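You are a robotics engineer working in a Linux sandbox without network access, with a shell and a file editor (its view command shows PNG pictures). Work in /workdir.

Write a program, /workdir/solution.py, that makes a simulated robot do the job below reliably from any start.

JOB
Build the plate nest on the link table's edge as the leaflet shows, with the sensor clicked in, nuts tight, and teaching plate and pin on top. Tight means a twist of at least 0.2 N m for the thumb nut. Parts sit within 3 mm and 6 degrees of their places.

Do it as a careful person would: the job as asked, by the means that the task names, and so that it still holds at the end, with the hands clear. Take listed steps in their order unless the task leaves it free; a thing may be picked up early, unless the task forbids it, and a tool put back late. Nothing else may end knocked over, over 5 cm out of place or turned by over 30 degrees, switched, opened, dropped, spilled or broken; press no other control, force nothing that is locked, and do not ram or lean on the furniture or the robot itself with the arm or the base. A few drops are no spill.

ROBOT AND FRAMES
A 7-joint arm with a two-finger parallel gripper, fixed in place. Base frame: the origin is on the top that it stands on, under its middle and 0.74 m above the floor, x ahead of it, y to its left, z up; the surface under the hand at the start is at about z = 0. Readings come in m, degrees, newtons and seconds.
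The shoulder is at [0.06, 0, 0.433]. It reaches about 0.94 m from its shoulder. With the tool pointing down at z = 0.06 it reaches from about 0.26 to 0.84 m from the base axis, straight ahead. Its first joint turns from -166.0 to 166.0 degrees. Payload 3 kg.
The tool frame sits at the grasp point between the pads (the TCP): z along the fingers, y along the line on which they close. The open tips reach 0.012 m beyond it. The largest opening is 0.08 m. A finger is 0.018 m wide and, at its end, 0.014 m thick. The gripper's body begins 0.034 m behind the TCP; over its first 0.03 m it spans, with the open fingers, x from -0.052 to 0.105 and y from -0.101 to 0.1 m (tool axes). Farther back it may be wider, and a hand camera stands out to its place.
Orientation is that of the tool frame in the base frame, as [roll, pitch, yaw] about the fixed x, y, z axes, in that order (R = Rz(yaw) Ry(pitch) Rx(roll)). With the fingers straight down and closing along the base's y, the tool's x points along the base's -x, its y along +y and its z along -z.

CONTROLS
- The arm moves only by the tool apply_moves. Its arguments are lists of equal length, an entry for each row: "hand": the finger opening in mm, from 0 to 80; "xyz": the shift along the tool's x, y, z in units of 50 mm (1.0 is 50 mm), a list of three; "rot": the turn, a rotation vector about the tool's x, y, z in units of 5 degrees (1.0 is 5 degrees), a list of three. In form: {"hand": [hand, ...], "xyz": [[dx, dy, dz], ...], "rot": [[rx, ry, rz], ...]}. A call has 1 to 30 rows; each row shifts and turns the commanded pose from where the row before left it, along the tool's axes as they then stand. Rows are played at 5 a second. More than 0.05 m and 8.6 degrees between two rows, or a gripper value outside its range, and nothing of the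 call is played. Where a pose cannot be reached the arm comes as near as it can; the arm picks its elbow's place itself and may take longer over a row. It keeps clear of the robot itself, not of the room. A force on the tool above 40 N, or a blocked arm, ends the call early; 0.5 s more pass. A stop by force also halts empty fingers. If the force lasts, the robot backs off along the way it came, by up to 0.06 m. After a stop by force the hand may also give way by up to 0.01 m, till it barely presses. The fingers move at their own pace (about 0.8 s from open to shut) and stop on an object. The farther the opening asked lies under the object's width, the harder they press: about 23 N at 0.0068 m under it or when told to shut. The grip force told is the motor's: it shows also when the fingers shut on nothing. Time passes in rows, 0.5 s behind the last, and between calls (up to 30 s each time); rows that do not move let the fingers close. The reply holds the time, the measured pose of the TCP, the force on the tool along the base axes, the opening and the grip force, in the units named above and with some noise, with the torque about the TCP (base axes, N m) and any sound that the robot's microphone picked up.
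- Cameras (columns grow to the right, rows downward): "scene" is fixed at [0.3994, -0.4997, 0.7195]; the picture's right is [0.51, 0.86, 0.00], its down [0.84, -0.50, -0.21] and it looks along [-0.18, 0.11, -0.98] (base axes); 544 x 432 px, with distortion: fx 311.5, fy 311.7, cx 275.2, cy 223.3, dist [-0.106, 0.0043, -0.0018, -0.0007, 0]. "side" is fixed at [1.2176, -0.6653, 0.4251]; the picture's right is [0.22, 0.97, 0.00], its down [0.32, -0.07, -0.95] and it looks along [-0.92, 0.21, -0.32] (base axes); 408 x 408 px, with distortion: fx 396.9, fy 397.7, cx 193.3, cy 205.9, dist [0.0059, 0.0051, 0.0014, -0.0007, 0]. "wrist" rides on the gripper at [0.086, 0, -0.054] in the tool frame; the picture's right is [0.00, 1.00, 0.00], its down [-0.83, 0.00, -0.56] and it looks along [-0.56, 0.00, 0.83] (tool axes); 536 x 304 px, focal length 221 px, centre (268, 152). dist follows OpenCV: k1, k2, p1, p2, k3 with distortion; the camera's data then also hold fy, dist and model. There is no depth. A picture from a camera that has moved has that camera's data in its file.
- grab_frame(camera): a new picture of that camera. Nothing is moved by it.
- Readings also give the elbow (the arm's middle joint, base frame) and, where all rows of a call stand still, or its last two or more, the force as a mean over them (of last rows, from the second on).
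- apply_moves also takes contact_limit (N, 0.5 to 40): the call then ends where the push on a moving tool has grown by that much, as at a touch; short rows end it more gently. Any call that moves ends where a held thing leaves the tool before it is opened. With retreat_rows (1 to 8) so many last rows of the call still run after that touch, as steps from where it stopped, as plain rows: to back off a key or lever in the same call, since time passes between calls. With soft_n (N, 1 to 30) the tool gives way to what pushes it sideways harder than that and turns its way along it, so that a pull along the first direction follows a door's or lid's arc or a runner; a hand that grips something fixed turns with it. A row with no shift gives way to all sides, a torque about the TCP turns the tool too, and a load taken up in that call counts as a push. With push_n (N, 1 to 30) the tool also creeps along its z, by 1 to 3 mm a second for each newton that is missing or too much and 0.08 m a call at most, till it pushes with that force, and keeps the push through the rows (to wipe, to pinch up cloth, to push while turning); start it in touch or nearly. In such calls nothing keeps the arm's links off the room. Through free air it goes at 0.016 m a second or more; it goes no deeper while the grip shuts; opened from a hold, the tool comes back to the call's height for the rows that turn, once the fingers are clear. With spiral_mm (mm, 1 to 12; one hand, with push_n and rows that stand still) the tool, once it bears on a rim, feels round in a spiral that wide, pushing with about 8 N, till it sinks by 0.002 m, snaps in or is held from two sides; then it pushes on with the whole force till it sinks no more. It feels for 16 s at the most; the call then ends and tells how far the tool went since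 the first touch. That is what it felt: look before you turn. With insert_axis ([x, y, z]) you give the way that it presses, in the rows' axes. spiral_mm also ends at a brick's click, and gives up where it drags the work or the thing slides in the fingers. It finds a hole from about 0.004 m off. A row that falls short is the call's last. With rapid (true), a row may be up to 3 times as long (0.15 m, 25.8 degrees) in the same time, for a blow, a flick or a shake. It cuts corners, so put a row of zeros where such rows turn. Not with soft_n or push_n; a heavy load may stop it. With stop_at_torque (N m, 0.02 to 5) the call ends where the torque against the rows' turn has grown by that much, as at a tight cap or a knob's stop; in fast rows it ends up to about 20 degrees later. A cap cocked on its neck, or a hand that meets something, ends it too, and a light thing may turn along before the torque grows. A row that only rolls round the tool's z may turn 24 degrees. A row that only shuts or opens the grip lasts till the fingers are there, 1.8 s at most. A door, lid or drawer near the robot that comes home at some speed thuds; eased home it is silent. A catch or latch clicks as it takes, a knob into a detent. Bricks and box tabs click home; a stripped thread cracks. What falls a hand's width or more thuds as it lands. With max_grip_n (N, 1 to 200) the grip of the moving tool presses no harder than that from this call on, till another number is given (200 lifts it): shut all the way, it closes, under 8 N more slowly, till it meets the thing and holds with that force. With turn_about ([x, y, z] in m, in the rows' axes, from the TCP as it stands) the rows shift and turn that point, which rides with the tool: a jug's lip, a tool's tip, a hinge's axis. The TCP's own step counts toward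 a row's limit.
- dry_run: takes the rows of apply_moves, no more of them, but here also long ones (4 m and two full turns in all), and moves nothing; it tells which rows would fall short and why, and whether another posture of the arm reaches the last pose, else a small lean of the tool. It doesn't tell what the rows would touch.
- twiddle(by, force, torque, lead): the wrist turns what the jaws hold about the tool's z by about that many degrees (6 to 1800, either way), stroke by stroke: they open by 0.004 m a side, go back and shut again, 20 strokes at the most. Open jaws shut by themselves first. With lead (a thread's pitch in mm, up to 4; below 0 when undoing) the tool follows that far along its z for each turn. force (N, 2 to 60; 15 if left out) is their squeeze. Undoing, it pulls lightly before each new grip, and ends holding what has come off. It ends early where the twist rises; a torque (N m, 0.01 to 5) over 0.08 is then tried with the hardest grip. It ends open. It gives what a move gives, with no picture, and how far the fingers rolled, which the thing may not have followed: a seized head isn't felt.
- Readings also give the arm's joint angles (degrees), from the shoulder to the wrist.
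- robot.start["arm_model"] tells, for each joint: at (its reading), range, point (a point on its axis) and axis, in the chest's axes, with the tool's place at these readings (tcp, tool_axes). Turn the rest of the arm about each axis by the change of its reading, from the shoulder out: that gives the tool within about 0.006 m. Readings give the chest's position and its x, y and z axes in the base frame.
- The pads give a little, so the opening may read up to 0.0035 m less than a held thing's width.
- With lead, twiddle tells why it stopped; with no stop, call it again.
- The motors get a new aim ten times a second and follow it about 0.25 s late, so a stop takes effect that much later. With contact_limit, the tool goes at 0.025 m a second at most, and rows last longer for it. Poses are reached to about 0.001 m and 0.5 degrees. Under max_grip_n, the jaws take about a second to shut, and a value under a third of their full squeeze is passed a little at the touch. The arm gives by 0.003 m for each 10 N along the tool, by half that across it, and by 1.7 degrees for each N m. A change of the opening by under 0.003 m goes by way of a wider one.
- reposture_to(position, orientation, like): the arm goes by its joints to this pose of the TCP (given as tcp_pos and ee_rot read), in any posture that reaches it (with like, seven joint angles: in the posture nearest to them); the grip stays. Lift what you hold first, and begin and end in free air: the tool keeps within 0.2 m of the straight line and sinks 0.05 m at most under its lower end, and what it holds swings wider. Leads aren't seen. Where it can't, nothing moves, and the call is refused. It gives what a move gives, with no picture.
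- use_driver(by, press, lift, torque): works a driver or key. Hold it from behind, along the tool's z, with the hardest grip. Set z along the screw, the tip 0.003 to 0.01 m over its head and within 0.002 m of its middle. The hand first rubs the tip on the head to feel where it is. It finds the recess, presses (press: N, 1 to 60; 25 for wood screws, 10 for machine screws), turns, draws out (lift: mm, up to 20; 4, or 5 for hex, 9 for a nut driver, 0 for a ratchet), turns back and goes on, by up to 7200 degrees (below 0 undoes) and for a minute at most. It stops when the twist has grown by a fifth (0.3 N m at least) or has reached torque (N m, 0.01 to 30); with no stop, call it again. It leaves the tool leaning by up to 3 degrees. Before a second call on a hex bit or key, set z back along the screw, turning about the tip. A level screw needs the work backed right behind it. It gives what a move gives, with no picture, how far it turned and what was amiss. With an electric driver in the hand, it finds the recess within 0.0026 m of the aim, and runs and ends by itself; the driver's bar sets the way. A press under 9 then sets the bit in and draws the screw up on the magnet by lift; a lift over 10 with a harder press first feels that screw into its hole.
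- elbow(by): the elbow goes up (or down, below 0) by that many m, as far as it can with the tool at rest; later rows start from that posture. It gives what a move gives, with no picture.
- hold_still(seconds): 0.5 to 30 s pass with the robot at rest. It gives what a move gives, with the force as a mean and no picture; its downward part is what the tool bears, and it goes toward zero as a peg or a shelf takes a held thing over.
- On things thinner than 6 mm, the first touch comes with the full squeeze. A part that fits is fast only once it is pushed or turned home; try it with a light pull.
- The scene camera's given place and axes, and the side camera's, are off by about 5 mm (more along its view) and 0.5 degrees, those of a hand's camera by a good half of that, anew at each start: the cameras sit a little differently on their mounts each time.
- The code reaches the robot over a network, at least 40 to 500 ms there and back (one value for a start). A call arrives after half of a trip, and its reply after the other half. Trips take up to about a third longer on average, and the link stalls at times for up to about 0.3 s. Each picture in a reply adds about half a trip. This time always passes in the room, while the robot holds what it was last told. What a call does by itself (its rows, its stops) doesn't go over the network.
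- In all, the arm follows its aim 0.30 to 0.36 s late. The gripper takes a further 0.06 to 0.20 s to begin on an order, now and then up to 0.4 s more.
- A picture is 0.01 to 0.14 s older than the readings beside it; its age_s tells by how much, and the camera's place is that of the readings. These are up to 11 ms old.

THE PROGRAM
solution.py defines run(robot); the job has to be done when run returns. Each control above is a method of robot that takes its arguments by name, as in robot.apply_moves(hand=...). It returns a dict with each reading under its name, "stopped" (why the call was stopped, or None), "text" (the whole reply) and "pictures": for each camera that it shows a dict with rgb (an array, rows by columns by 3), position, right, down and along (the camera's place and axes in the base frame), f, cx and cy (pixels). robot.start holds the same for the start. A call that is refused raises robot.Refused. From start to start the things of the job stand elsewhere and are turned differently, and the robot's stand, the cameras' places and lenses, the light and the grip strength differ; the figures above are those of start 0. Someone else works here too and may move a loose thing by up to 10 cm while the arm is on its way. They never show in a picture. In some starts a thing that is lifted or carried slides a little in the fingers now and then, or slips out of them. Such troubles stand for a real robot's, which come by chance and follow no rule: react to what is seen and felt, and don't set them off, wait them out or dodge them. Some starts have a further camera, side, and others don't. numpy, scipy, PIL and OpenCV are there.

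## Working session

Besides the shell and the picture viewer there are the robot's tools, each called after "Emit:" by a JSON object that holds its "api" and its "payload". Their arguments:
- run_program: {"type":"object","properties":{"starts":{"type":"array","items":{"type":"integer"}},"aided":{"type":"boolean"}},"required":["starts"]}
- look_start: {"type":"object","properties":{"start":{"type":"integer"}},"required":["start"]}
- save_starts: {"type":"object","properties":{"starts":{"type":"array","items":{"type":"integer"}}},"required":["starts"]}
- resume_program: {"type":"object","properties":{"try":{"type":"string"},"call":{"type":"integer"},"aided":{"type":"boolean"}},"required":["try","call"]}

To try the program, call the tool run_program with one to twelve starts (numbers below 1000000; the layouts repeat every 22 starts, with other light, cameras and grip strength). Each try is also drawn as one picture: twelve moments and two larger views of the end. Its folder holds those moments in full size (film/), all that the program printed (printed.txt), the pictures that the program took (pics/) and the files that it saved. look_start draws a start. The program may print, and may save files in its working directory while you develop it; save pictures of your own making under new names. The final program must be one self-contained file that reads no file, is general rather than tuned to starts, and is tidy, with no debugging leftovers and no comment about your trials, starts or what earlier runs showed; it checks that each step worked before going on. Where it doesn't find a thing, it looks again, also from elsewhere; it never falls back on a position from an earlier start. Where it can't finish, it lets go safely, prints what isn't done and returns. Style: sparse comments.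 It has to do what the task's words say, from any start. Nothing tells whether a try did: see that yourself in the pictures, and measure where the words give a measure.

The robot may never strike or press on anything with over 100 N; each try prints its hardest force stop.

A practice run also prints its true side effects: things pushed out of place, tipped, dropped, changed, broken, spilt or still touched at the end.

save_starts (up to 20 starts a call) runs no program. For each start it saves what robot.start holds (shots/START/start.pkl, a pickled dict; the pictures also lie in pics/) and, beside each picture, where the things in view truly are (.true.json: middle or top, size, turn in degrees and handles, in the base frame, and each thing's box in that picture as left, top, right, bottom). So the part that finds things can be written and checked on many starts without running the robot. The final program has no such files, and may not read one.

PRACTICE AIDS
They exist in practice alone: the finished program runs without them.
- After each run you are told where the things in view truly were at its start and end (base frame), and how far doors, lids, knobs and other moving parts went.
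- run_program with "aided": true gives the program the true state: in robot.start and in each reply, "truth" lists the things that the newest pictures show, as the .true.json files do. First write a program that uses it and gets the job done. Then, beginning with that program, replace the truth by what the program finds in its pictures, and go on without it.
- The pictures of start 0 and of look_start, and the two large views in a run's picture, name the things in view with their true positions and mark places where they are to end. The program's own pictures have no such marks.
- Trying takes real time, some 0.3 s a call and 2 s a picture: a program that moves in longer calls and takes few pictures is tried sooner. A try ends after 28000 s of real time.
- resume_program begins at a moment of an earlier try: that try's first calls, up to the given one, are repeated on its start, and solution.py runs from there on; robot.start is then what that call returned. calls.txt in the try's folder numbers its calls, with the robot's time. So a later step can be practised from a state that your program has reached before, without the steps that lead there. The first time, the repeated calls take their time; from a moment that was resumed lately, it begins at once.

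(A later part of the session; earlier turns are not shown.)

```bash
cd /workdir; grep -v " turn " runs/019_start62/notes.txt | cut -c1-230 | sed -n '17,60p'
```

```text
[18] second black guide e0.47 c0.93 px1057 at [634.8 -25.4   0. ] up1.00
[18] third black guide e0.37 c0.92 px929 at [307.2 221.4  -0. ] up1.00
[18] pin e0.37 c0.84 px428 at [516.5  35.2   0. ] up1.00
[18] OUT deck inf None ('drag', ((56.7, 40, 5), (np.float64(-1.0), np.float64(6.123233995736766e-17), np.float64(0.0)), 0, 0), [-37.5, 75.0, 0.0, 0.0, 0.0, 0.0]) None
[22] hover deck e0.67 c0.73 px1310 at [ 724.9 -482.3   -0. ] up1.00 [-0.7  0.4 -0. ]
[24] at deck e0.70 c0.72 px2303 at [ 7.254e+02 -4.827e+02 -7.000e-01] up1.00 [ 0.5 -0.3 -0.7] arm [ 0.3 -0.1  0.3]
[25] gap 34.2 35.1
[26] dragged 32.9 [-0.2, -0.4, -1.0]
[29] hover deck e0.71 c0.68 px1107 at [ 702.7 -404.    -0. ] up1.00 [14.   3.   0.1]
[29] PLAN sensor 1.0 ((5, 0), 0.0)
[34] hover sensor e0.57 c0.90 px191 at [322.5  35.6   0. ] up1.00 [ 1.4  0.2 -0. ]
[36] at sensor e0.50 c0.96 px512 at [ 3.226e+02  3.550e+01 -1.000e-01] up1.00 [ 0.1 -0.1 -0.1] arm [ 0.5 -0.  -0.5]
[37] gap 14.6 37.0
[42] grip  e0.35 [0.0, 0.0, -0.1, -0.3, -0.0, -0.0] e0.23 [-0.3, 0.1, 1.4, -0.1, -0.3, -0.0] e0.28 [-4.0, -0.2, 2.4, 0.2, 3.7, 0.0]
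[42] base link table e0.65 c0.91 px1265 at [ 5.304e+02 -1.768e+02 -4.000e-01] up1.00 [ 0.2  0.1 -0.4]
[44] STOP apply_moves stopped in row 4: it sank and bears again, or is held from two sides; the commanded pose is now the measured one
[44] press [ 0.2 -0.3  0.7] ['snap']
[47] seat sensor e0.58 c0.89 px162 at [ 530.3 -176.8   45.1] up1.00 [0.  0.1 0.2] 0.6 proud e0.21 [0.  0.1 3.5]
[47] PLAN spacer 0.6 ((0, 0), 0.0)
[50] hover spacer e0.82 c0.97 px585 at [ 757.6 -244.2   -0. ] up1.00 [-0.7 -0.4 -0. ]
[52] at spacer e0.74 c0.99 px1351 at [ 7.580e+02 -2.444e+02 -7.000e-01] up1.00 [ 0.4 -0.2 -0.7] arm [0.8 1.5 0.5]
[53] gap 43.7 36.6
[57] grip  e0.61 [-0.2, 0.0, -0.1, 0.0, 0.2, -0.3] e0.60 [-0.2, 0.0, 0.0, 0.0, 0.1, -0.2] e0.61 [-0.2, 0.0, -0.1, 0.1, 0.2, -0.3]
[57] base link table e0.64 c0.91 px830 at [ 5.303e+02 -1.774e+02 -4.000e-01] up1.00 [ 0.1 -0.5 -0.4]
[59] STOP apply_moves stopped in row 4: it sank and bears again, or is held from two sides; the commanded pose is now the measured one
[59] press [-0.3  0.3 -0.4] []
[62] seat spacer e0.74 c0.94 px483 at [ 529.6 -176.9   51.6] up1.00 [-0.6 -0.1 -0.2] 0.3 proud e0.22 [-0.1 -0.1  2.2]
[62] PLAN deck 0.7 ((0, 0), 0.0)
[66] hover deck e0.69 c0.52 px1564 at [ 703.2 -404.8   -0. ] up1.00 [ 0.5 -0.8 -0. ]
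[68] at deck e0.76 c0.53 px3739 at [ 7.031e+02 -4.046e+02 -5.000e-01] up1.00 [-0.1  0.2 -0.5] arm [ 0.3  1.6 -0.2]
[69] gap 49.9 36.6
[74] grip  e0.64 [0.1, 0.1, 0.0, -0.1, -0.0, -0.1] e0.64 [0.1, 0.1, 0.1, -0.1, -0.0, -0.1] e0.64 [0.1, 0.1, 0.1, -0.1, -0.0, -0.1]
[74] base link table e0.82 c0.86 px209 at [ 5.297e+02 -1.770e+02 -5.000e-01] up1.00 [-0.5 -0.1 -0.5]
[76] STOP apply_moves stopped in row 4: the held thing left the tool; the commanded pose is now the measured one
[76] press [-0.3 -0.2 11.2] []
[76] TROUBLE the deck has left the fingers
[80] seat deck e0.70 c0.76 px796 at [ 530.1 -177.5   69.8] up1.00 [-0.2 -0.6  0. ] 0.2 proud e0.70 [-0.2 -0.7  0.1]
[80] in seat? e0.70 c0.76 px796 at [ 530.1 -177.5   69.8] up1.00
[80] deck None
[82] deck None
[84] deck None
[86] deck None
[88] deck None
[90] deck None
```

```bash
cd /workdir; ls; wc -l src/*; cat src/a_geom.py src/b_parts.py
```

```text
bak
dev
pics
runs
shots
solution.py
src
start0
view
   225 src/a_geom.py
   127 src/b_parts.py
   142 src/c_arm.py
   267 src/d_view.py
   217 src/e_find.py
    92 src/f_room.py
   193 src/g_look.py
   285 src/h_plan.py
   452 src/i_build.py
  2000 total
"""Builds the hand-off plate nest: finds the parts by fitting their shapes to pictures, then fits them in order."""
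import collections
import copy
import functools
import itertools
import re

import cv2
import numpy as np
from scipy.spatial.transform import Rotation

MM = 0.001
DEG = np.pi / 180
UP = np.array([0.0, 0.0, 1.0])


# ---------------------------------------------------------------- frames

def unit(v):
    v = np.asarray(v, float)
    return v / np.maximum(np.linalg.norm(v, axis=-1, keepdims=True), 1e-12)


def frame(position=(0, 0, 0), rotation=None):
    T = np.eye(4)
    T[:3, 3] = position
    if rotation is not None:
        T[:3, :3] = rotation
    return T


def shift(x=0.0, y=0.0, z=0.0):
    return frame((x, y, z))


def turn(x=0.0, y=0.0, z=0.0):
    return frame(rotation=cv2.Rodrigues(np.array([x, y, z], float))[0])


def twist(v):
    return shift(*v[:3]) @ turn(*v[3:])


def inverse(T):
    return frame(-T[:3, :3].T @ T[:3, 3], T[:3, :3].T)


def apply(T, points):
    return np.asarray(points, float) @ T[:3, :3].T + T[:3, 3]


def rotvec(R):
    return Rotation.from_matrix(R[:3, :3]).as_rotvec()


def angle_between(A, B):
    return float(np.arccos(np.clip((np.sum(A[:3, :3] * B[:3, :3]) - 1) / 2, -1, 1)))


def distance(A, B):
    return float(np.linalg.norm(A[:3, 3] - B[:3, 3]))


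def blend(A, B, t):
    step = turn(*(t * rotvec(A[:3, :3].T @ B[:3, :3])))
    return frame((1 - t) * A[:3, 3] + t * B[:3, 3], (A @ step)[:3, :3])


def raised(pose, height):
    return shift(z=height) @ pose


def backed(tool, way):
    return tool @ shift(z=-way)


def upright(pose):
    return pose[2, 2] > 0.9


def ramp(x, zero, one):
    return np.clip((x - zero) / (one - zero), 0, 1)


def thinned(items, most):
    return items[::len(items) // most + 1]


def compass(length, count):
    return [length * turn(z=2 * np.pi * i / count)[:3, 0] for i in range(count)]


def grid(*axes):
    return np.stack(np.meshgrid(*axes, indexing='ij'), -1).reshape(-1, len(axes))


# ---------------------------------------------------------------- shapes (sizes in mm)

def loft(lower, upper):
    return np.array([lower, upper], float) * MM


def prism(outline, z0, z1):
    return loft([(x, y, z0) for x, y in outline], [(x, y, z1) for x, y in outline])


def box(x0, x1, y0, y1, z0, z1):
    return prism([(x0, y0), (x1, y0), (x1, y1), (x0, y1)], z0, z1)


def ring(radius, z, x=0.0, y=0.0, sides=24):
    a = np.arange(sides) * 2 * np.pi / sides
    return [(x + radius * np.cos(t), y + radius * np.sin(t), z) for t in a]


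def square(half, z, x=0.0, y=0.0):
    return [(x + i * half, y + j * half, z) for i, j in ((-1, -1), (1, -1), (1, 1), (-1, 1))]


def cone(r0, z0, r1, z1, x=0.0, y=0.0, sides=24):
    return loft(ring(r0, z0, x, y, sides), ring(r1, z1, x, y, sides))


def rod(radius, z0, z1, x=0.0, y=0.0, sides=24):
    return cone(radius, z0, radius, z1, x, y, sides)


def along(a, b, spacing):
    count = max(1, int(np.linalg.norm(b - a) / spacing + 0.37))
    return a + (b - a) * ((np.arange(count) + 0.5) / count)[:, None]


def face_planes(solid):
    """Outward planes of a loft: its sides, then its two ends."""
    lower, upper = solid
    normals = np.cross(np.roll(upper, -1, 0) - lower, upper - np.roll(lower, -1, 0))
    ends = [np.cross(r - r[0], np.roll(r, -1, 0) - r[0]).sum(0) for r in solid]
    normals = unit(np.vstack([normals, ends]) * 1e6)
    anchors = np.vstack([lower, lower[0], upper[0]])
    normals *= np.sign(np.sum(normals * (anchors - solid.mean((0, 1))), 1))[:, None]
    return np.c_[normals, -np.sum(normals * anchors, 1)]


class Shape:
    """A union of convex lofts, with marks (rims of holes, prints) on faces that look up."""

    def __init__(self, solids, marks=(), spacing=0.0):
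        self.solids = solids
        planes = [face_planes(s) for s in solids]
        self.planes, self.firsts = np.vstack(planes), np.cumsum([0] + [len(p) for p in planes[:-1]])
        self.corners = np.vstack([s.reshape(-1, 3) for s in solids])
        self.low, self.high = self.corners.min(0), self.corners.max(0)
        self.centre = (self.low + self.high) / 2
        self.radius = np.linalg.norm(self.corners - self.centre, axis=1).max()
        if spacing:
            self._sample_edges(marks, spacing * MM)

    def _sample_edges(self, marks, spacing):
        faces = collections.defaultdict(list)
        for solid, first in zip(self.solids, self.firsts):
            n, normal, corner = len(solid[0]), self.planes[first:, :3], lambda k, i: tuple(solid[k, i % n].round(6))
            for i in range(n):
                faces[frozenset((corner(0, i), corner(1, i)))] += normal[i], normal[(i - 1) % n]
                for k in (0, 1):
                    faces[frozenset((corner(k, i), corner(k, i + 1)))] += normal[i], normal[n + k]
        outer = {ends: [n for n in normals if min(n @ m for m in normals) > -0.999] for ends, normals in faces.items()}
        edges = [(*np.array(sorted(ends)), *normals[:2], False) for ends, normals in outer.items() if len(normals) > 1]
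        for mark in marks:
            mark = np.array(mark) * MM
            edges += [(a, b, UP, UP, True) for a, b in zip(mark, np.roll(mark, -1, 0))]
        rows = []
        for a, b, n1, n2, mark in edges:
            points = along(a, b, spacing)
            tail = np.r_[unit(b - a), n1, n2, np.linalg.norm(b - a) / len(points), mark]
            rows.append(np.c_[points, np.tile(tail, (len(points), 1))])
        rows = np.vstack(rows)
        point, tangent, n1, n2, mark = rows[:, :3], rows[:, 3:6], rows[:, 6:9], rows[:, 9:12], rows[:, 13] > 0
        # How much of a small circle round an edge is solid tells a true edge from a seam between lofts.
        a = (np.arange(36) + 0.5) * 10 * DEG
        circle = np.cos(a)[:, None, None] * n1 + np.sin(a)[:, None, None] * np.cross(tangent, n1)
        filled = (self.depth((point + 0.2 * MM * circle).reshape(-1, 3)) < 0).reshape(36, -1).mean(0)
        smooth = (np.sum(n1 * n2, 1) > 0.84) & ~mark
        keep = mark | (smooth & (filled < 0.51)) | (filled < 0.43) | ((filled > 0.6) & (filled < 0.9))
        self.point, self.tangent, self.n1, self.n2 = point[keep], tangent[keep], n1[keep], n2[keep]
        self.length, self.smooth = rows[keep, 12], smooth[keep]

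    def _per_solid(self, reduce, rows):
        return np.array([reduce(part, axis=0) for part in np.split(rows, self.firsts[1:])])

    def depth(self, points):
        """Signed distance from the surface; outside it never reads too large."""
        return self._per_solid(np.maximum.reduce, self.planes[:, :3] @ points.T + self.planes[:, 3:]).min(0)

    def hides(self, eye, points, slack=0.1 * MM):
        """Which points the shape hides from the eye."""
        rate = self.planes[:, :3] @ (points - eye).T + 1e-13
        t = -(self.planes[:, :3] @ eye + self.planes[:, 3] + slack)[:, None] / rate
        enter = self._per_solid(np.maximum.reduce, t * (rate < 0))
        leave = self._per_solid(np.minimum.reduce, np.where(rate > 0, t, 1))
        return (enter < leave).any(0)

    def seen_edges(self, eye, most):
        """Indices of the edge samples that show from the eye, and how many each one stands for."""
        ray = eye - self.point
        f1, f2 = np.einsum('ij,ij->i', ray, self.n1), np.einsum('ij,ij->i', ray, self.n2)
        facing = np.flatnonzero(np.where(self.smooth, f1 * f2 < 0, (f1 > 0) | (f2 > 0)))
        index = thinned(facing, most)
        return index[~self.hides(eye, self.point[index])], len(facing) / max(len(index), 1)

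    def skin(self, spacing):
        """Points all over the surface."""
        points = [self.corners]
        for lower, upper in self.solids:
            for a, b, c, d in zip(lower, np.roll(lower, -1, 0), upper, np.roll(upper, -1, 0)):
                points += [along(a, b, spacing), along(c, d, spacing), along(a, c, spacing)]
                points += [along(a + t * (c - a), b + t * (d - b), spacing)
                           for t in np.linspace(0, 1, int(np.linalg.norm(c - a) / spacing) + 2)[1:-1]]
            for end in (lower, upper):
                rim = np.vstack([along(a, b, spacing) for a, b in zip(end, np.roll(end, -1, 0))])
                points += [along(end.mean(0), p, spacing) for p in rim]
        points = np.vstack(points)
        points = points[self.depth(points) > -0.1 * MM]
        count = len(self.corners)
        first = np.unique(np.round(points[count:] / (0.7 * spacing)), axis=0, return_index=True)[1]
        return np.vstack([points[:count], points[count:][first]])


# ---------------------------------------------------------------- the kit and its surroundings

SIDES = (-1, 1)
CORNERS = ((-1, 1), (1, 1), (1, -1), (-1, -1))
STUD_X, GUIDE_X, GUIDE_Y = 30.0, 61.4, 40.25
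LINK_Z, BRACKET_Z, DECK_Z, THREAD_Z, STUD_Z = 44.9, 51.8, 79.8, 85.9, 92.0


def stud_holes(z):
    return [ring(8.6, z)] + [ring(3.45, z, i * STUD_X, 0, 16) for i in SIDES]


def link_shape():
    solids = [box(-123, 123, -26, 103.6, 32.5, LINK_Z), box(-56, 56, -30.6, 26, LINK_Z, BRACKET_Z),
              box(-56, 56, -30.6, -26, 24.4, LINK_Z)]
    for i in SIDES:
        solids += [rod(2.9, BRACKET_Z, STUD_Z, i * STUD_X, 0, 16), box(i * 93.5, i * 116.5, -40, -16, 0, 3),
                   box(i * 93.5, i * 116.5, -16, 94, 0, 32.5)]
    marks = [ring(8.4, BRACKET_Z), ring(7, LINK_Z, -70, 72.1)]
    marks += [ring(4.15, LINK_Z, i * 105.2, y, 12) for i in SIDES for y in (0.1, 80.5)]
    return Shape(solids, marks, 3.0)


def deck_shape():
    wing = [(35.9, -24.9), (48, -53.4), (71, -53.4), (75, -49.4), (75, 49.4), (71, 53.4), (48, 53.4), (35.9, 24.9)]
    solids = [box(-35.9, 35.9, -24.9, 24.9, 0, 10)] + [prism([(i * x, y) for x, y in wing], 0, 10) for i in SIDES]
    return Shape(solids, stud_holes(10) + [square(6.3, 10, i * GUIDE_X, j * GUIDE_Y) for i, j in CORNERS], 3.0)


def guide_shape():
    wall = [(10.9, 32.4), (10.9, 42.6), (6.8, 42.6), (3.1, 38.1), (3.1, 32.4)]
    mitre = [(u, u, z) for u, z in wall]
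    return Shape([box(-5.9, 5.9, -5.9, 5.9, 0, 12), box(-10.9, 10.9, -10.9, 10.9, 12, 32.4),
                  loft([(u, -10.9, z) for u, z in wall], mitre), loft([(-10.9, u, z) for u, z in wall], mitre)],
                 spacing=2.0)


def wedge(half, side):
    return loft(*[[(x, y, z) for y, z in side] for x in (-half, half)])


LINK = link_shape()
LEAFLET = Shape([wedge(210, [(-96, 0), (57, 265), (60, 263), (-92, 0)])], spacing=12.0)
HOLDER = Shape([box(-100, 100, -50, 50, 0, 18.6)], [square(6.6, 18.6, x, -27.5) for x in (-75, -25, 25, 75)], 4.0)
LEAFLET_BULK = Shape([wedge(211, [(-98, 0), (56, 267), (62, 264), (-90, 0)]), box(-211, 211, -96, 99, 0, 4),
                      wedge(130, [(-94, 0), (52, 255), (58, 255), (98, 0)])])
STAND = Shape([box(-202, 152, -128, 218, 72, 101), rod(110, 0, 72), rod(40, 101, 900, -150, 170, 12),
               box(-95, 132, -95, 95, 101, 118), box(-90, 60, -68, 68, 118, 200), rod(70, 118, 330, 60, 0, 12)])
SHAPES = {
    'sensor': Shape([rod(7.8, 0, 34.7)], [ring(4.8, 35.3)], 2.0),
    'spacer': Shape([box(-43, 43, -21.8, 21.8, 0, 18)], stud_holes(18), 2.5),
    'deck': deck_shape(),
    'nut': Shape([rod(12.4, 3.5, 16.7), rod(8.8, 0, 3.5)], [ring(3.1, 16.7, sides=16)], 2.0),
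    'guide': guide_shape(),
    'plate': Shape([box(-63.9, 63.9, -42.6, 42.6, 0, 7.2), rod(14, 7.2, 29.7)], [ring(5.1, 29.7)], 3.0),
    'pin': Shape([rod(4.85, 0, 18.8), rod(7.9, 18.8, 37.5), cone(7.9, 37.5, 0.8, 49.4)], spacing=2.0),
}


def finger_solids(side, gap):
    def section(y0, y1, x, z):
        return [(-x, side * (gap / 2 + y0), z), (x, side * (gap / 2 + y0), z),
                (x, side * (gap / 2 + y1), z), (-x, side * (gap / 2 + y1), z)]
    return [loft(section(0, 14, 9, 11.7), section(0, 14, 9, -6)),
            loft(section(7, 14.5, 9, -6), section(15, 26, 10.5, -23)),
            loft(section(9, 26, 10.5, -23), section(9, 26, 10.5, -36))]


@functools.cache
def finger_shape(gap):
    return Shape(finger_solids(-1, gap) + finger_solids(1, gap))


def hand_shape():
    def section(x, y, z):
        return [(-x, -y, z), (x, -y, z), (x, y, z), (-x, y, z)]
    camera = [(71, -66), (95, -50), (110, -71), (86, -87)]
    return Shape([loft(section(18, 98, -34), section(23, 103, -46)), loft(section(23, 103, -46), section(32, 104, -120)),
                  box(-53, -20, -18, 18, -80, -43), loft(*[[(x, y, z) for x, z in camera] for y in (-14, 14)]),
                  box(28, 80, -6, 6, -100, -70), box(-45, 45, -94, 94, -152, -112), rod(48, -300, -112, sides=12)])


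HAND = hand_shape()


def grounded(shape, pose):
    """The pose shifted so that the shape touches z = 0 with its middle over the origin."""
    return shift(*-apply(pose, shape.centre)[:2], -apply(pose, shape.corners)[:, 2].min()) @ pose


class Thing:
    """Something in the scene. Its fold is the number of alike turns about its z; 0 if it is round."""

    def __init__(self, name, shape, colour, fold=1, tumbles=(), bulk=None):
        self.name, self.shape, self.colour, self.fold = name, shape, colour, fold
        self.kind = name.split()[-1]
        self.rests = [np.eye(4)] + [grounded(shape, turn(*np.radians(t))) for t in tumbles]
        self.bulk, self.berth = bulk or shape, 0.0
        self.skin = self.bulk.skin(np.clip(shape.radius / 22, 4 * MM, 15 * MM))
        self.spots = thinned(shape.centre + 0.9 * (shape.skin(shape.radius / 6)[len(shape.corners):] - shape.centre), 60)
        self.pose = self.grip = self.width = None
        self.seated = False

    def __repr__(self):
        return self.name

    @property
    def centre(self):
        return apply(self.pose, self.shape.centre)

    def at(self, pose):
        twin = copy.copy(self)
        twin.pose = pose
        return twin


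def kit():
    side, over = (0, 90, 0), (180, 0, 0)
    sides = (side, (0, -90, 0), (90, 0, 0), (-90, 0, 0))
    table = [('sensor', 'orange', 0, (side,)), ('spacer', 'blue', 2, (side, (90, 0, 0))), ('deck', 'white', 2, ()),
             ('first nut', 'yellow', 0, (side, over)), ('second nut', 'yellow', 0, (side, over)),
             ('red guide', 'red', 1, sides), ('first black guide', 'black', 1, sides),
             ('second black guide', 'black', 1, sides), ('third black guide', 'black', 1, sides),
             ('plate', 'yellow', 2, ()), ('pin', 'steel', 0, (side,))]
    return [Thing(name, SHAPES[name.split()[-1]], *rest) for name, *rest in table]
```

```bash
cd /workdir; cat src/c_arm.py src/d_view.py
```

```text
# ---------------------------------------------------------------- the arm

CAMERA = shift(0.086, 0, -0.0535) @ turn(y=-34.18 * DEG) @ turn(z=90 * DEG)


def tool_pose(position, yaw, pitch=0.0):
    """Fingers down, the camera towards yaw; a positive pitch lifts the camera."""
    return shift(*position) @ turn(z=yaw) @ turn(x=np.pi) @ turn(y=pitch)


def lean(tool):
    return np.degrees(np.arccos(np.clip(-tool[2, 2], -1, 1)))


def reading_pose(reading):
    return frame(reading['tcp_pos'], Rotation.from_euler('xyz', reading['ee_rot'], degrees=True).as_matrix())


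class Kinematics:
    def __init__(self, start):
        model = start['arm_model']
        chest = frame(start['chest position'], np.array(start['chest axes']).T)
        self.rest = np.radians(model['at'])
        self.low = np.radians(np.maximum(np.array(model['range'])[:, 0] + 4, [-360, -360, -360, 33, -360, -360, -360]))
        self.spare = np.radians([4, 4, 4, 1.5, 4, 4, 4])
        self.high = np.radians(model['range'])[:, 1] - self.spare
        self.points, self.axes = apply(chest, model['point']), unit(np.array(model['axis']) @ chest[:3, :3].T)
        self.tool = chest @ frame(model['tcp'], np.array(model['tool_axes']).T)
        self.shoulder = self.points[0]

    def forward(self, q):
        """The tool's pose, and a point on each joint's axis with that axis."""
        R, t, points, axes = np.eye(3), np.zeros(3), np.zeros((7, 3)), np.zeros((7, 3))
        for i in range(7):
            points[i], axes[i] = R @ self.points[i] + t, R @ self.axes[i]
            R = R @ cv2.Rodrigues(self.axes[i] * (q[i] - self.rest[i]))[0]
            t = points[i] - R @ self.points[i]
        return frame(t, R) @ self.tool, points, axes

    def solve(self, pose, seed, slack=0.0):
        """Joint angles near the seed that reach the pose with the elbow up, or None."""
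        limits = self.low - slack, self.high + np.minimum(slack, self.spare)
        q, weight, last = np.clip(seed, *limits), np.array([1, 1, 0.15, 1, 1, 1, 1]), np.inf
        for step in range(40):
            tool, points, axes = self.forward(q)
            error = np.r_[pose[:3, 3] - tool[:3, 3], 0.3 * cv2.Rodrigues(pose[:3, :3] @ tool[:3, :3].T)[0][:, 0]]
            size = np.linalg.norm(error)
            if size < 0.4 * MM:
                return q
            if step > 5 and size > 0.97 * last:
                return None
            last = size
            arms = tool[:3, 3] - points
            linear = axes[:, [1, 2, 0]] * arms[:, [2, 0, 1]] - axes[:, [2, 0, 1]] * arms[:, [1, 2, 0]]
            J = np.r_[linear.T, 0.3 * axes.T] * weight
            change = weight * (J.T @ np.linalg.solve(J @ J.T + 1e-4 * np.eye(6), error))
            q = np.clip(q + change * min(1, 0.5 / np.abs(change).max()), *limits)
        return None

    def reach(self, pose, flip=0):
        """Near the base the wrist can also be turned over, to either side."""
        wrist = pose[:3, 3] - 0.207 * pose[:3, 2] - self.shoulder
        if np.linalg.norm(wrist) > (0.42 if flip else 0.81):
            return None
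        azimuth = np.arctan2(wrist[1], wrist[0])
        roll = azimuth - np.arctan2(-pose[0, 1], pose[1, 1]) - 2.1 * flip
        roll = (roll + 225 * DEG) % (2 * np.pi) - 225 * DEG
        far = np.clip((np.hypot(wrist[0], wrist[1]) - 0.2) / 0.55, 0, 1)
        if flip:
            return self.solve(pose, np.array([azimuth + 0.45 * flip, 0.7, -0.26 * flip, 2.6, 2.5 * flip, 0.3, roll]))
        return self.solve(pose, np.array([azimuth, 1.1 * far, 0, 2.8 - 1.7 * far, 0, 0.2 + 0.7 * far, roll]))

    def links(self, q):
        """Spheres round the wrist and the forearm."""
        _, points, axes = self.forward(q)
        wrist, elbow = points[5], points[3]
        centres = [wrist + 0.06 * axes[5], wrist - 0.06 * axes[5], (wrist + points[6]) / 2,
                   0.75 * wrist + 0.25 * elbow, 0.5 * wrist + 0.5 * elbow, 0.25 * wrist + 0.75 * elbow, elbow]
        return np.array(centres), np.array([0.068, 0.068, 0.065, 0.095, 0.085, 0.08, 0.09])


class Arm:
    """Plays poses as rows and keeps track of the pose that is commanded."""

    def __init__(self, robot):
        self.robot = robot
        self.model = Kinematics(robot.start)
        self.opening, self.sounds = 80.0, []
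        self.take(robot.start, rebase=True)

    def take(self, reading, rebase=False):
        self.reading = reading
        self.pose = reading_pose(reading)
        self.joints = np.radians(reading['joint angles'])
        self.gap = reading['finger_gap'] / MM
        self.sounds += re.findall('[a-z]+', str(reading.get('heard', '')))
        if rebase or reading['stopped']:
            self.aim = self.pose
        return reading

    def play(self, poses, opening=None, step=45 * MM, swing=8.3 * DEG, **options):
        """Moves through the poses; False if the arm was stopped on the way."""
        self.opening = self.opening if opening is None else float(np.clip(opening, 0, 80))
        path = [self.aim]
        for pose in poses:
            start = path[-1]
            count = int(np.ceil(max(distance(start, pose) / step, angle_between(start, pose) / swing, 0.5) - 1e-6))
            path += [blend(start, pose, (i + 1) / count) for i in range(count)]
        for first in range(0, len(path) - 1, 30):
            part = path[first:first + 31]
            rows = [inverse(a) @ b for a, b in zip(part, part[1:])]
            reading = self.robot.apply_moves(
                hand=[self.opening] * len(rows), xyz=[np.round(r[:3, 3] / (50 * MM), 7).tolist() for r in rows],
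                rot=[np.round(rotvec(r) / (5 * DEG), 7).tolist() for r in rows], **options)
            self.aim = part[-1]
            if self.take(reading)['stopped']:
                return False
        return True

    def grip(self, opening, **options):
        return self.play([self.aim], opening, **options)

    def roll(self, angle, sink, swing, **options):
        count = int(abs(angle) / swing) + 1
        return self.play([self.aim @ twist(np.array([0, 0, sink, 0, 0, angle]) * (i + 1) / count) for i in range(count)],
                         swing=swing, **options)

    def press(self, force, slide=np.zeros(3), **options):
        """Presses straight down, and then slides along."""
        to_tool, count = self.aim[:3, :3].T, int(np.ceil(np.linalg.norm(slide) / (4 * MM)))
        rows = [[0.0] * 3] * 4 + [(to_tool @ slide / max(count, 1) / (50 * MM)).tolist()] * count
        self.take(self.robot.apply_moves(hand=[self.opening] * len(rows), xyz=rows, rot=[[0.0] * 3] * len(rows),
                                         push_n=force, insert_axis=(to_tool @ -UP).tolist(), **options), rebase=True)

    def reposture(self, pose, joints):
        angles = Rotation.from_matrix(pose[:3, :3]).as_euler('xyz', degrees=True)
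        self.take(self.robot.reposture_to(position=pose[:3, 3].tolist(), orientation=angles.tolist(),
                                          like=np.degrees(joints).tolist()))
        if not self.reading['stopped']:
            self.aim = pose


# ---------------------------------------------------------------- pictures

def greenish(logs):
    green = logs[..., 1] - (logs[..., 0] + logs[..., 2]) / 2
    return (green > 0.08) & (green < 0.33) & (np.abs(logs[..., 0] - logs[..., 2]) < 0.6) & (logs[..., 1] > 4.1)


def sample(image, pixels, method=cv2.INTER_LINEAR):
    pixels = pixels.astype(np.float32)
    return cv2.remap(image, pixels.reshape(-1, pixels.shape[-2], 2), None, method, borderMode=cv2.BORDER_REPLICATE)


class Lens:
    """What the wrist pictures share: how the camera truly sits, and the colour of the table in them."""

    def __init__(self):
        self.mount = np.zeros(6)
        self.table, self.share = np.log([120.0, 132.0, 114.0]), 0.02

    def camera(self, tool):
        return tool @ CAMERA @ twist(self.mount)

    def balanced(self, logs):
        table = greenish(logs)
        if table.mean() > self.share:
            self.table, self.share = np.median(logs[table], 0), table.mean()
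        logs = logs - self.table.astype(np.float32)
        table &= np.ptp(logs, axis=2) < 0.05
        return logs - (np.float32(np.median(logs[table])) if table.mean() > 0.03 else 0)


class Sight:
    """What a camera sees from one place, with the fingers in the way."""

    def __init__(self, picture, pose, tool, gap):
        self.focal, self.centre = picture['f'], np.array([picture['cx'], picture['cy']]) - 0.5
        self.matrix = np.array([[self.focal, 0, self.centre[0]], [0, self.focal, self.centre[1]], [0, 0, 1]])
        self.size = np.array(picture['rgb'].shape[1::-1])
        self.tool, self.fingers = tool, finger_shape(round(gap))
        self.place(pose)

    def place(self, pose):
        self.pose, self.eye, self.inverse = pose, pose[:3, 3], inverse(pose)
        self.finger_row = self.project(apply(self.tool, self.fingers.corners))[:, 1].min() - 4

    def project(self, points):
        x, y, z = self.inverse[:3, :3] @ np.reshape(points, (-1, 3)).T + self.inverse[:3, 3:]
        pixels = np.stack([x, y], 1) * (self.focal / np.maximum(z, 1e-3))[:, None] + self.centre
        return pixels.reshape(np.shape(points)[:-1] + (2,))

    def frames(self, pixels, margin=3):
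        x, y = (self.size - 1) / 2
        return (np.abs(pixels[..., 0] - x) < x - margin) & (np.abs(pixels[..., 1] - y) < y - margin)

    def covers(self, centre, radius):
        local, slope = apply(self.inverse, centre), self.size / 2 / self.focal
        return np.all((np.abs(local[:2]) - slope * local[2]) / np.hypot(1, slope) < radius)

    def on_plane(self, pixels, height):
        rays = (np.reshape(pixels, (-1, 2)) - self.centre) / self.focal @ self.pose[:3, :2].T + self.pose[:3, 2]
        return self.eye + rays * (height - self.eye[2]) / np.minimum(rays[:, 2:], -1e-3)

    def shows(self, points, others):
        """Which points lie in the picture with neither a finger nor another thing before them."""
        pixels = self.project(points)
        shown = self.frames(pixels)
        blockers = [(t.bulk, t.pose, 0.3 * MM) for t in others]
        if (pixels[shown, 1] > self.finger_row).any():
            blockers.append((self.fingers, self.tool, -0.7 * MM))
        for shape, pose, slack in blockers:
            if shown.any():
                to_local = inverse(pose)
                shown[shown] = ~shape.hides(apply(to_local, self.eye), apply(to_local, points[shown]), slack)
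        return shown

    def blockers(self, centre, radius, things):
        """The things that come near the line of sight to a ball."""
        ray = centre - self.eye
        centres = np.reshape([t.centre for t in things], (-1, 3)) - self.eye
        gaps = np.linalg.norm(np.clip(centres @ ray / (ray @ ray), 0, 1)[:, None] * ray - centres, axis=1)
        line = self.eye + np.linspace(0, 1, 30)[:, None] * ray
        return [t for t, gap in zip(things, gaps) if gap < radius + t.shape.radius
                and t.bulk.depth(apply(inverse(t.pose), line)).min() < radius + 8 * MM]

    def outline(self, shape, pose, others, most=600):
        """The shape's edge samples that show: points, their normals in the picture and their lengths in pixels."""
        index, stride = shape.seen_edges(apply(inverse(pose), self.eye), most)
        index = index[self.shows(apply(pose, shape.point[index]), others)]
        points = apply(pose, shape.point[index])
        step = 1e4 * (self.project(points + 1e-4 * shape.tangent[index] @ pose[:3, :3].T) - self.project(points))
        return points, unit(step)[:, ::-1] * (1, -1), np.linalg.norm(step, axis=1) * shape.length[index] * stride

    def mask(self, things, grow=2):
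        """The pixels that the fingers and these things cover."""
        mask = np.zeros(self.size[::-1], np.uint8)
        t = np.linspace(0, 1, 9)[:, None, None, None]
        for shape, pose in [(self.fingers, self.tool)] + [(thing.bulk, thing.pose) for thing in things]:
            for solid in shape.solids:
                corners = apply(pose, solid.reshape(-1, 3))
                if len(corners) <= 8:
                    corners = (t * corners[:, None] + (1 - t) * corners).reshape(-1, 3)
                corners = corners[apply(self.inverse, corners)[:, 2] > 0.02]
                if len(corners) > 2:
                    cv2.fillConvexPoly(mask, cv2.convexHull(np.round(self.project(corners)).astype(np.int32)), 1)
        return cv2.dilate(mask, cv2.getStructuringElement(cv2.MORPH_ELLIPSE, (2 * grow + 1,) * 2)) > 0


class View(Sight):
    """A picture with its colours sorted and its edges marked."""

    def __init__(self, picture, lens, tool, gap, fixed=False):
        super().__init__(picture, lens.camera(tool), tool, gap)
        rgb = picture['rgb'].astype(np.float32)
        if fixed:
            self.place(frame(picture['position'], np.c_[picture['right'], picture['down'], picture['along']]))
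        if 'dist' in picture:
            rgb = cv2.undistort(rgb, self.matrix, np.array(picture['dist']))
        self.image = cv2.GaussianBlur(rgb, (0, 0), 0.6)
        self.colours = self._classify(lens.balanced(np.log(self.image + 6)))
        self.edges = {0: self._thin_edges()}

    def tints(self):
        """The same view with only its tints, in which shiny steel has a plain outline on the green table."""
        twin, logs = copy.copy(self), np.log(self.image + 6)
        twin.image = np.dstack([np.clip(150 + 400 * (logs @ np.float32([0.5, -1, 0.5])), 0, 255)] * 3)
        twin.edges = {0: 1.35 * twin._thin_edges()}
        return twin

    @staticmethod
    def _classify(logs):
        red, blue, bright = logs[..., 0] - logs[..., 1], logs[..., 2] - logs[..., 1], logs.max(2)
        strength, hue = np.hypot(red - 0.13, blue - 0.1), np.degrees(np.arctan2(blue - 0.1, red - 0.13))
        table = ramp(np.hypot(red, blue), 0.11, 0.06)
        grey = ramp(strength, 0.22, 0.14) * (1 - table)
        colours = {name: ramp(strength, 0.2, 0.3) * ramp(np.abs(hue - middle), width + 3, width - 3)
                   for name, middle, width in (('red', 0, 17), ('orange', -41, 23), ('yellow', -84, 20), ('blue', 125, 35))}
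        dull = ramp(strength, 0.3, 0.22)
        colours.update(table=table, white=grey * ramp(bright, 0.0, 0.2),
                       black=np.maximum(grey * ramp(bright, 0.1, -0.15), dull * ramp(bright, -0.55, -0.85)))
        ground = cv2.medianBlur(np.clip(128 + 60 * logs, 0, 255).astype(np.uint8), 31)
        odd = np.abs(logs - (ground - np.float32(128)) / 60).max(2)
        colours['steel'] = ramp(odd, 0.06, 0.16) * dull
        glint = cv2.morphologyEx(logs.mean(2), cv2.MORPH_TOPHAT, np.ones((5, 5), np.uint8))
        colours['glint'] = cv2.dilate(ramp(glint, 0.06, 0.2) * dull, np.ones((5, 5), np.uint8))
        return colours

    def _thin_edges(self):
        gx, gy = (cv2.Sobel(self.image, cv2.CV_32F, *order, scale=0.125) for order in ((1, 0), (0, 1)))
        xx, yy, xy = (gx * gx).sum(2), (gy * gy).sum(2), (gx * gy).sum(2)
        power = xx + yy + 1e-3
        self.faint = 2 * np.sqrt(np.percentile(power, 30)) + 0.012 * (self.image.mean(2) + 30)
        across = np.arctan2(2 * xy, xx - yy) / 2
        step = 1.6 * np.dstack([np.cos(across), np.sin(across)])
        pixels = np.dstack(np.meshgrid(*map(np.arange, self.size)))
        beside = np.maximum(sample(power, pixels + step), sample(power, pixels - step))
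        weight = ramp(power / beside, 0.7, 1.3) / (power + 2 * self.faint ** 2)
        return np.dstack([(xx - yy) * weight, 2 * xy * weight]).astype(np.float32)

    def edge_map(self, blur):
        """Strength and doubled angle of the picture's edges."""
        if blur not in self.edges:
            self.edges[blur] = cv2.GaussianBlur(self.edges[0], (0, 0), blur) * np.float32(np.hypot(1, blur))
        return self.edges[blur]

    def offsets(self, pixels, normals, spread):
        """How far along each normal the likeliest edge lies, and how much it counts."""
        steps = np.arange(-int(10 * spread) - 4, int(10 * spread) + 5) * 0.25
        line = pixels[:, None] + steps[:, None] * normals[:, None]
        sideways = normals[:, None, ::-1] * (1, -1)
        profile = sum(sample(self.image, line + k * sideways, cv2.INTER_CUBIC) for k in (-1, 0, 1)) / 3
        slope = np.linalg.norm(profile[:, 4:] - profile[:, :-4], axis=2)
        before, slope, after, steps = slope[:, :-2], slope[:, 1:-1], slope[:, 2:], steps[3:-3]
        faint = sample(self.faint, pixels[None])[0][:, None]
        worth = (slope >= before) * (slope > after) * (slope > faint) * slope / (slope + 3 * faint)
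        best = np.arange(len(pixels)), np.argmax(worth * np.exp(-0.5 * (steps / (1.5 * spread)) ** 2), axis=1)
        bend = np.minimum(before[best] - 2 * slope[best] + after[best], -1e-6)
        offsets = steps[best[1]] + 0.25 * np.clip(0.5 * (before[best] - after[best]) / bend, -1, 1)
        return offsets, worth[best] / (1 + (offsets / (0.8 * spread)) ** 2) ** 2


# ---------------------------------------------------------------- fitting shapes to pictures

def leeway_of(*values):
    return np.array(values) * np.repeat([MM, DEG], 3)


LYING = leeway_of(20, 20, 0.01, 0.01, 0.01, 30)
MOUNT = leeway_of(3, 3, 3, 0.3, 0.3, 0.3)


def sweep(thing, poses, moves, views, others, blur=0, most=90):
    """Edge and colour agreement, and the pixels of edge behind it, for each pose shifted by each move."""
    edge, length, colour, area = np.zeros((4, len(poses), len(moves)))
    centres = np.array([apply(pose, thing.shape.centre) for pose in poses])
    radius = thing.shape.radius + np.linalg.norm(centres - centres.mean(0), axis=1).max()
    for view in views:
        if not view.covers(centres.mean(0), radius):
            continue
        depth = max(apply(view.inverse, centres.mean(0))[2], 0.05)
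        near = view.blockers(centres.mean(0), radius, others)
        edges = view.edge_map(round(2 * blur * view.focal / depth) / 2)
        for i, pose in enumerate(poses):
            points, normals, lengths = view.outline(thing.shape, pose, near, most)
            if len(points):
                pixels = view.project(points + moves[:, None])
                doubled = np.c_[normals[:, 0] ** 2 - normals[:, 1] ** 2, 2 * normals[:, 0] * normals[:, 1]]
                weights = view.frames(pixels) * lengths
                edge[i] += np.sum(np.sum(sample(edges, pixels) * doubled, 2) * weights, 1)
                length[i] += weights.sum(1)
                spots = apply(pose, thing.spots)
                spots = spots[view.shows(spots, near)]
                if len(spots):
                    pixels = view.project(spots + moves[:, None])
                    weights = view.frames(pixels) / depth
                    colour[i] += np.sum(sample(view.colours[thing.colour], pixels) * weights, 1)
                    area[i] += weights.sum(1)
    return edge / (length + 25), colour / (area + 10), length


def judge(thing, pose, views, others):
    return [float(x[0, 0]) for x in sweep(thing, [pose], np.zeros((1, 3)), views, others, most=600)]


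def equations(view, shape, pose, pivot, others, spread):
    """Normal equations for a twist of the shape in the pivot's frame, followed by a twist of the camera."""
    points, normals, lengths = view.outline(shape, pose, others)
    if len(points) < 4:
        return np.zeros((12, 12)), np.zeros(12)
    offsets, weights = view.offsets(view.project(points), normals, spread)
    local = apply(view.inverse, points)
    slope = np.c_[normals, -np.sum(normals * local[:, :2], 1) / local[:, 2]] * view.focal / local[:, 2:]
    turned = slope @ (inverse(pivot) @ view.pose)[:3, :3].T
    J = np.c_[turned, np.cross(apply(inverse(pivot), points), turned), -slope, -np.cross(local, slope)]
    weights = weights * np.minimum(lengths, 5) / 3
    return J.T @ (J * weights[:, None]), J.T @ (weights * offsets)


def refine(shape, pose, views, others, leeway, pivot, spread):
    """Pulls a pose onto the edges in the pictures; leeway is how far it may shift and turn in the pivot's frame."""
    change, start, centre = np.zeros(6), inverse(pivot) @ pose, apply(pose, shape.centre)
    views = [(view, view.blockers(centre, shape.radius, others)) for view in views if view.covers(centre, shape.radius)]
    for spread in np.geomspace(spread, 0.7, 5).tolist() + [0.7]:
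        H, g = np.diag(leeway ** -2.0), -change / leeway ** 2
        for view, near in views:
            matrix, vector = equations(view, shape, pose, pivot @ shift(*change[:3]), near, spread)
            H, g = H + matrix[:6, :6], g + vector[:6]
        change = change + np.linalg.solve(H, g)
        pose = pivot @ twist(change) @ start
    return pose


def calibrate(lens, thing, views, others, spread):
    """Fits the camera's seat together with the place of a thing that was seen from several sides."""
    weights = np.r_[LYING, MOUNT] ** -2.0
    for spread in np.geomspace(spread, 0.7, 24):
        H, g, pivot = np.diag(weights), -weights * np.r_[np.zeros(6), lens.mount], shift(*thing.centre)
        for view in views:
            matrix, vector = equations(view, thing.shape, thing.pose, pivot, others, spread)
            H, g = H + matrix, g + vector
        change = np.linalg.solve(H, g)
        thing.pose = pivot @ twist(change[:6]) @ inverse(pivot) @ thing.pose
        lens.mount = lens.mount + change[6:]
        for view in views:
            view.place(lens.camera(view.tool))
```

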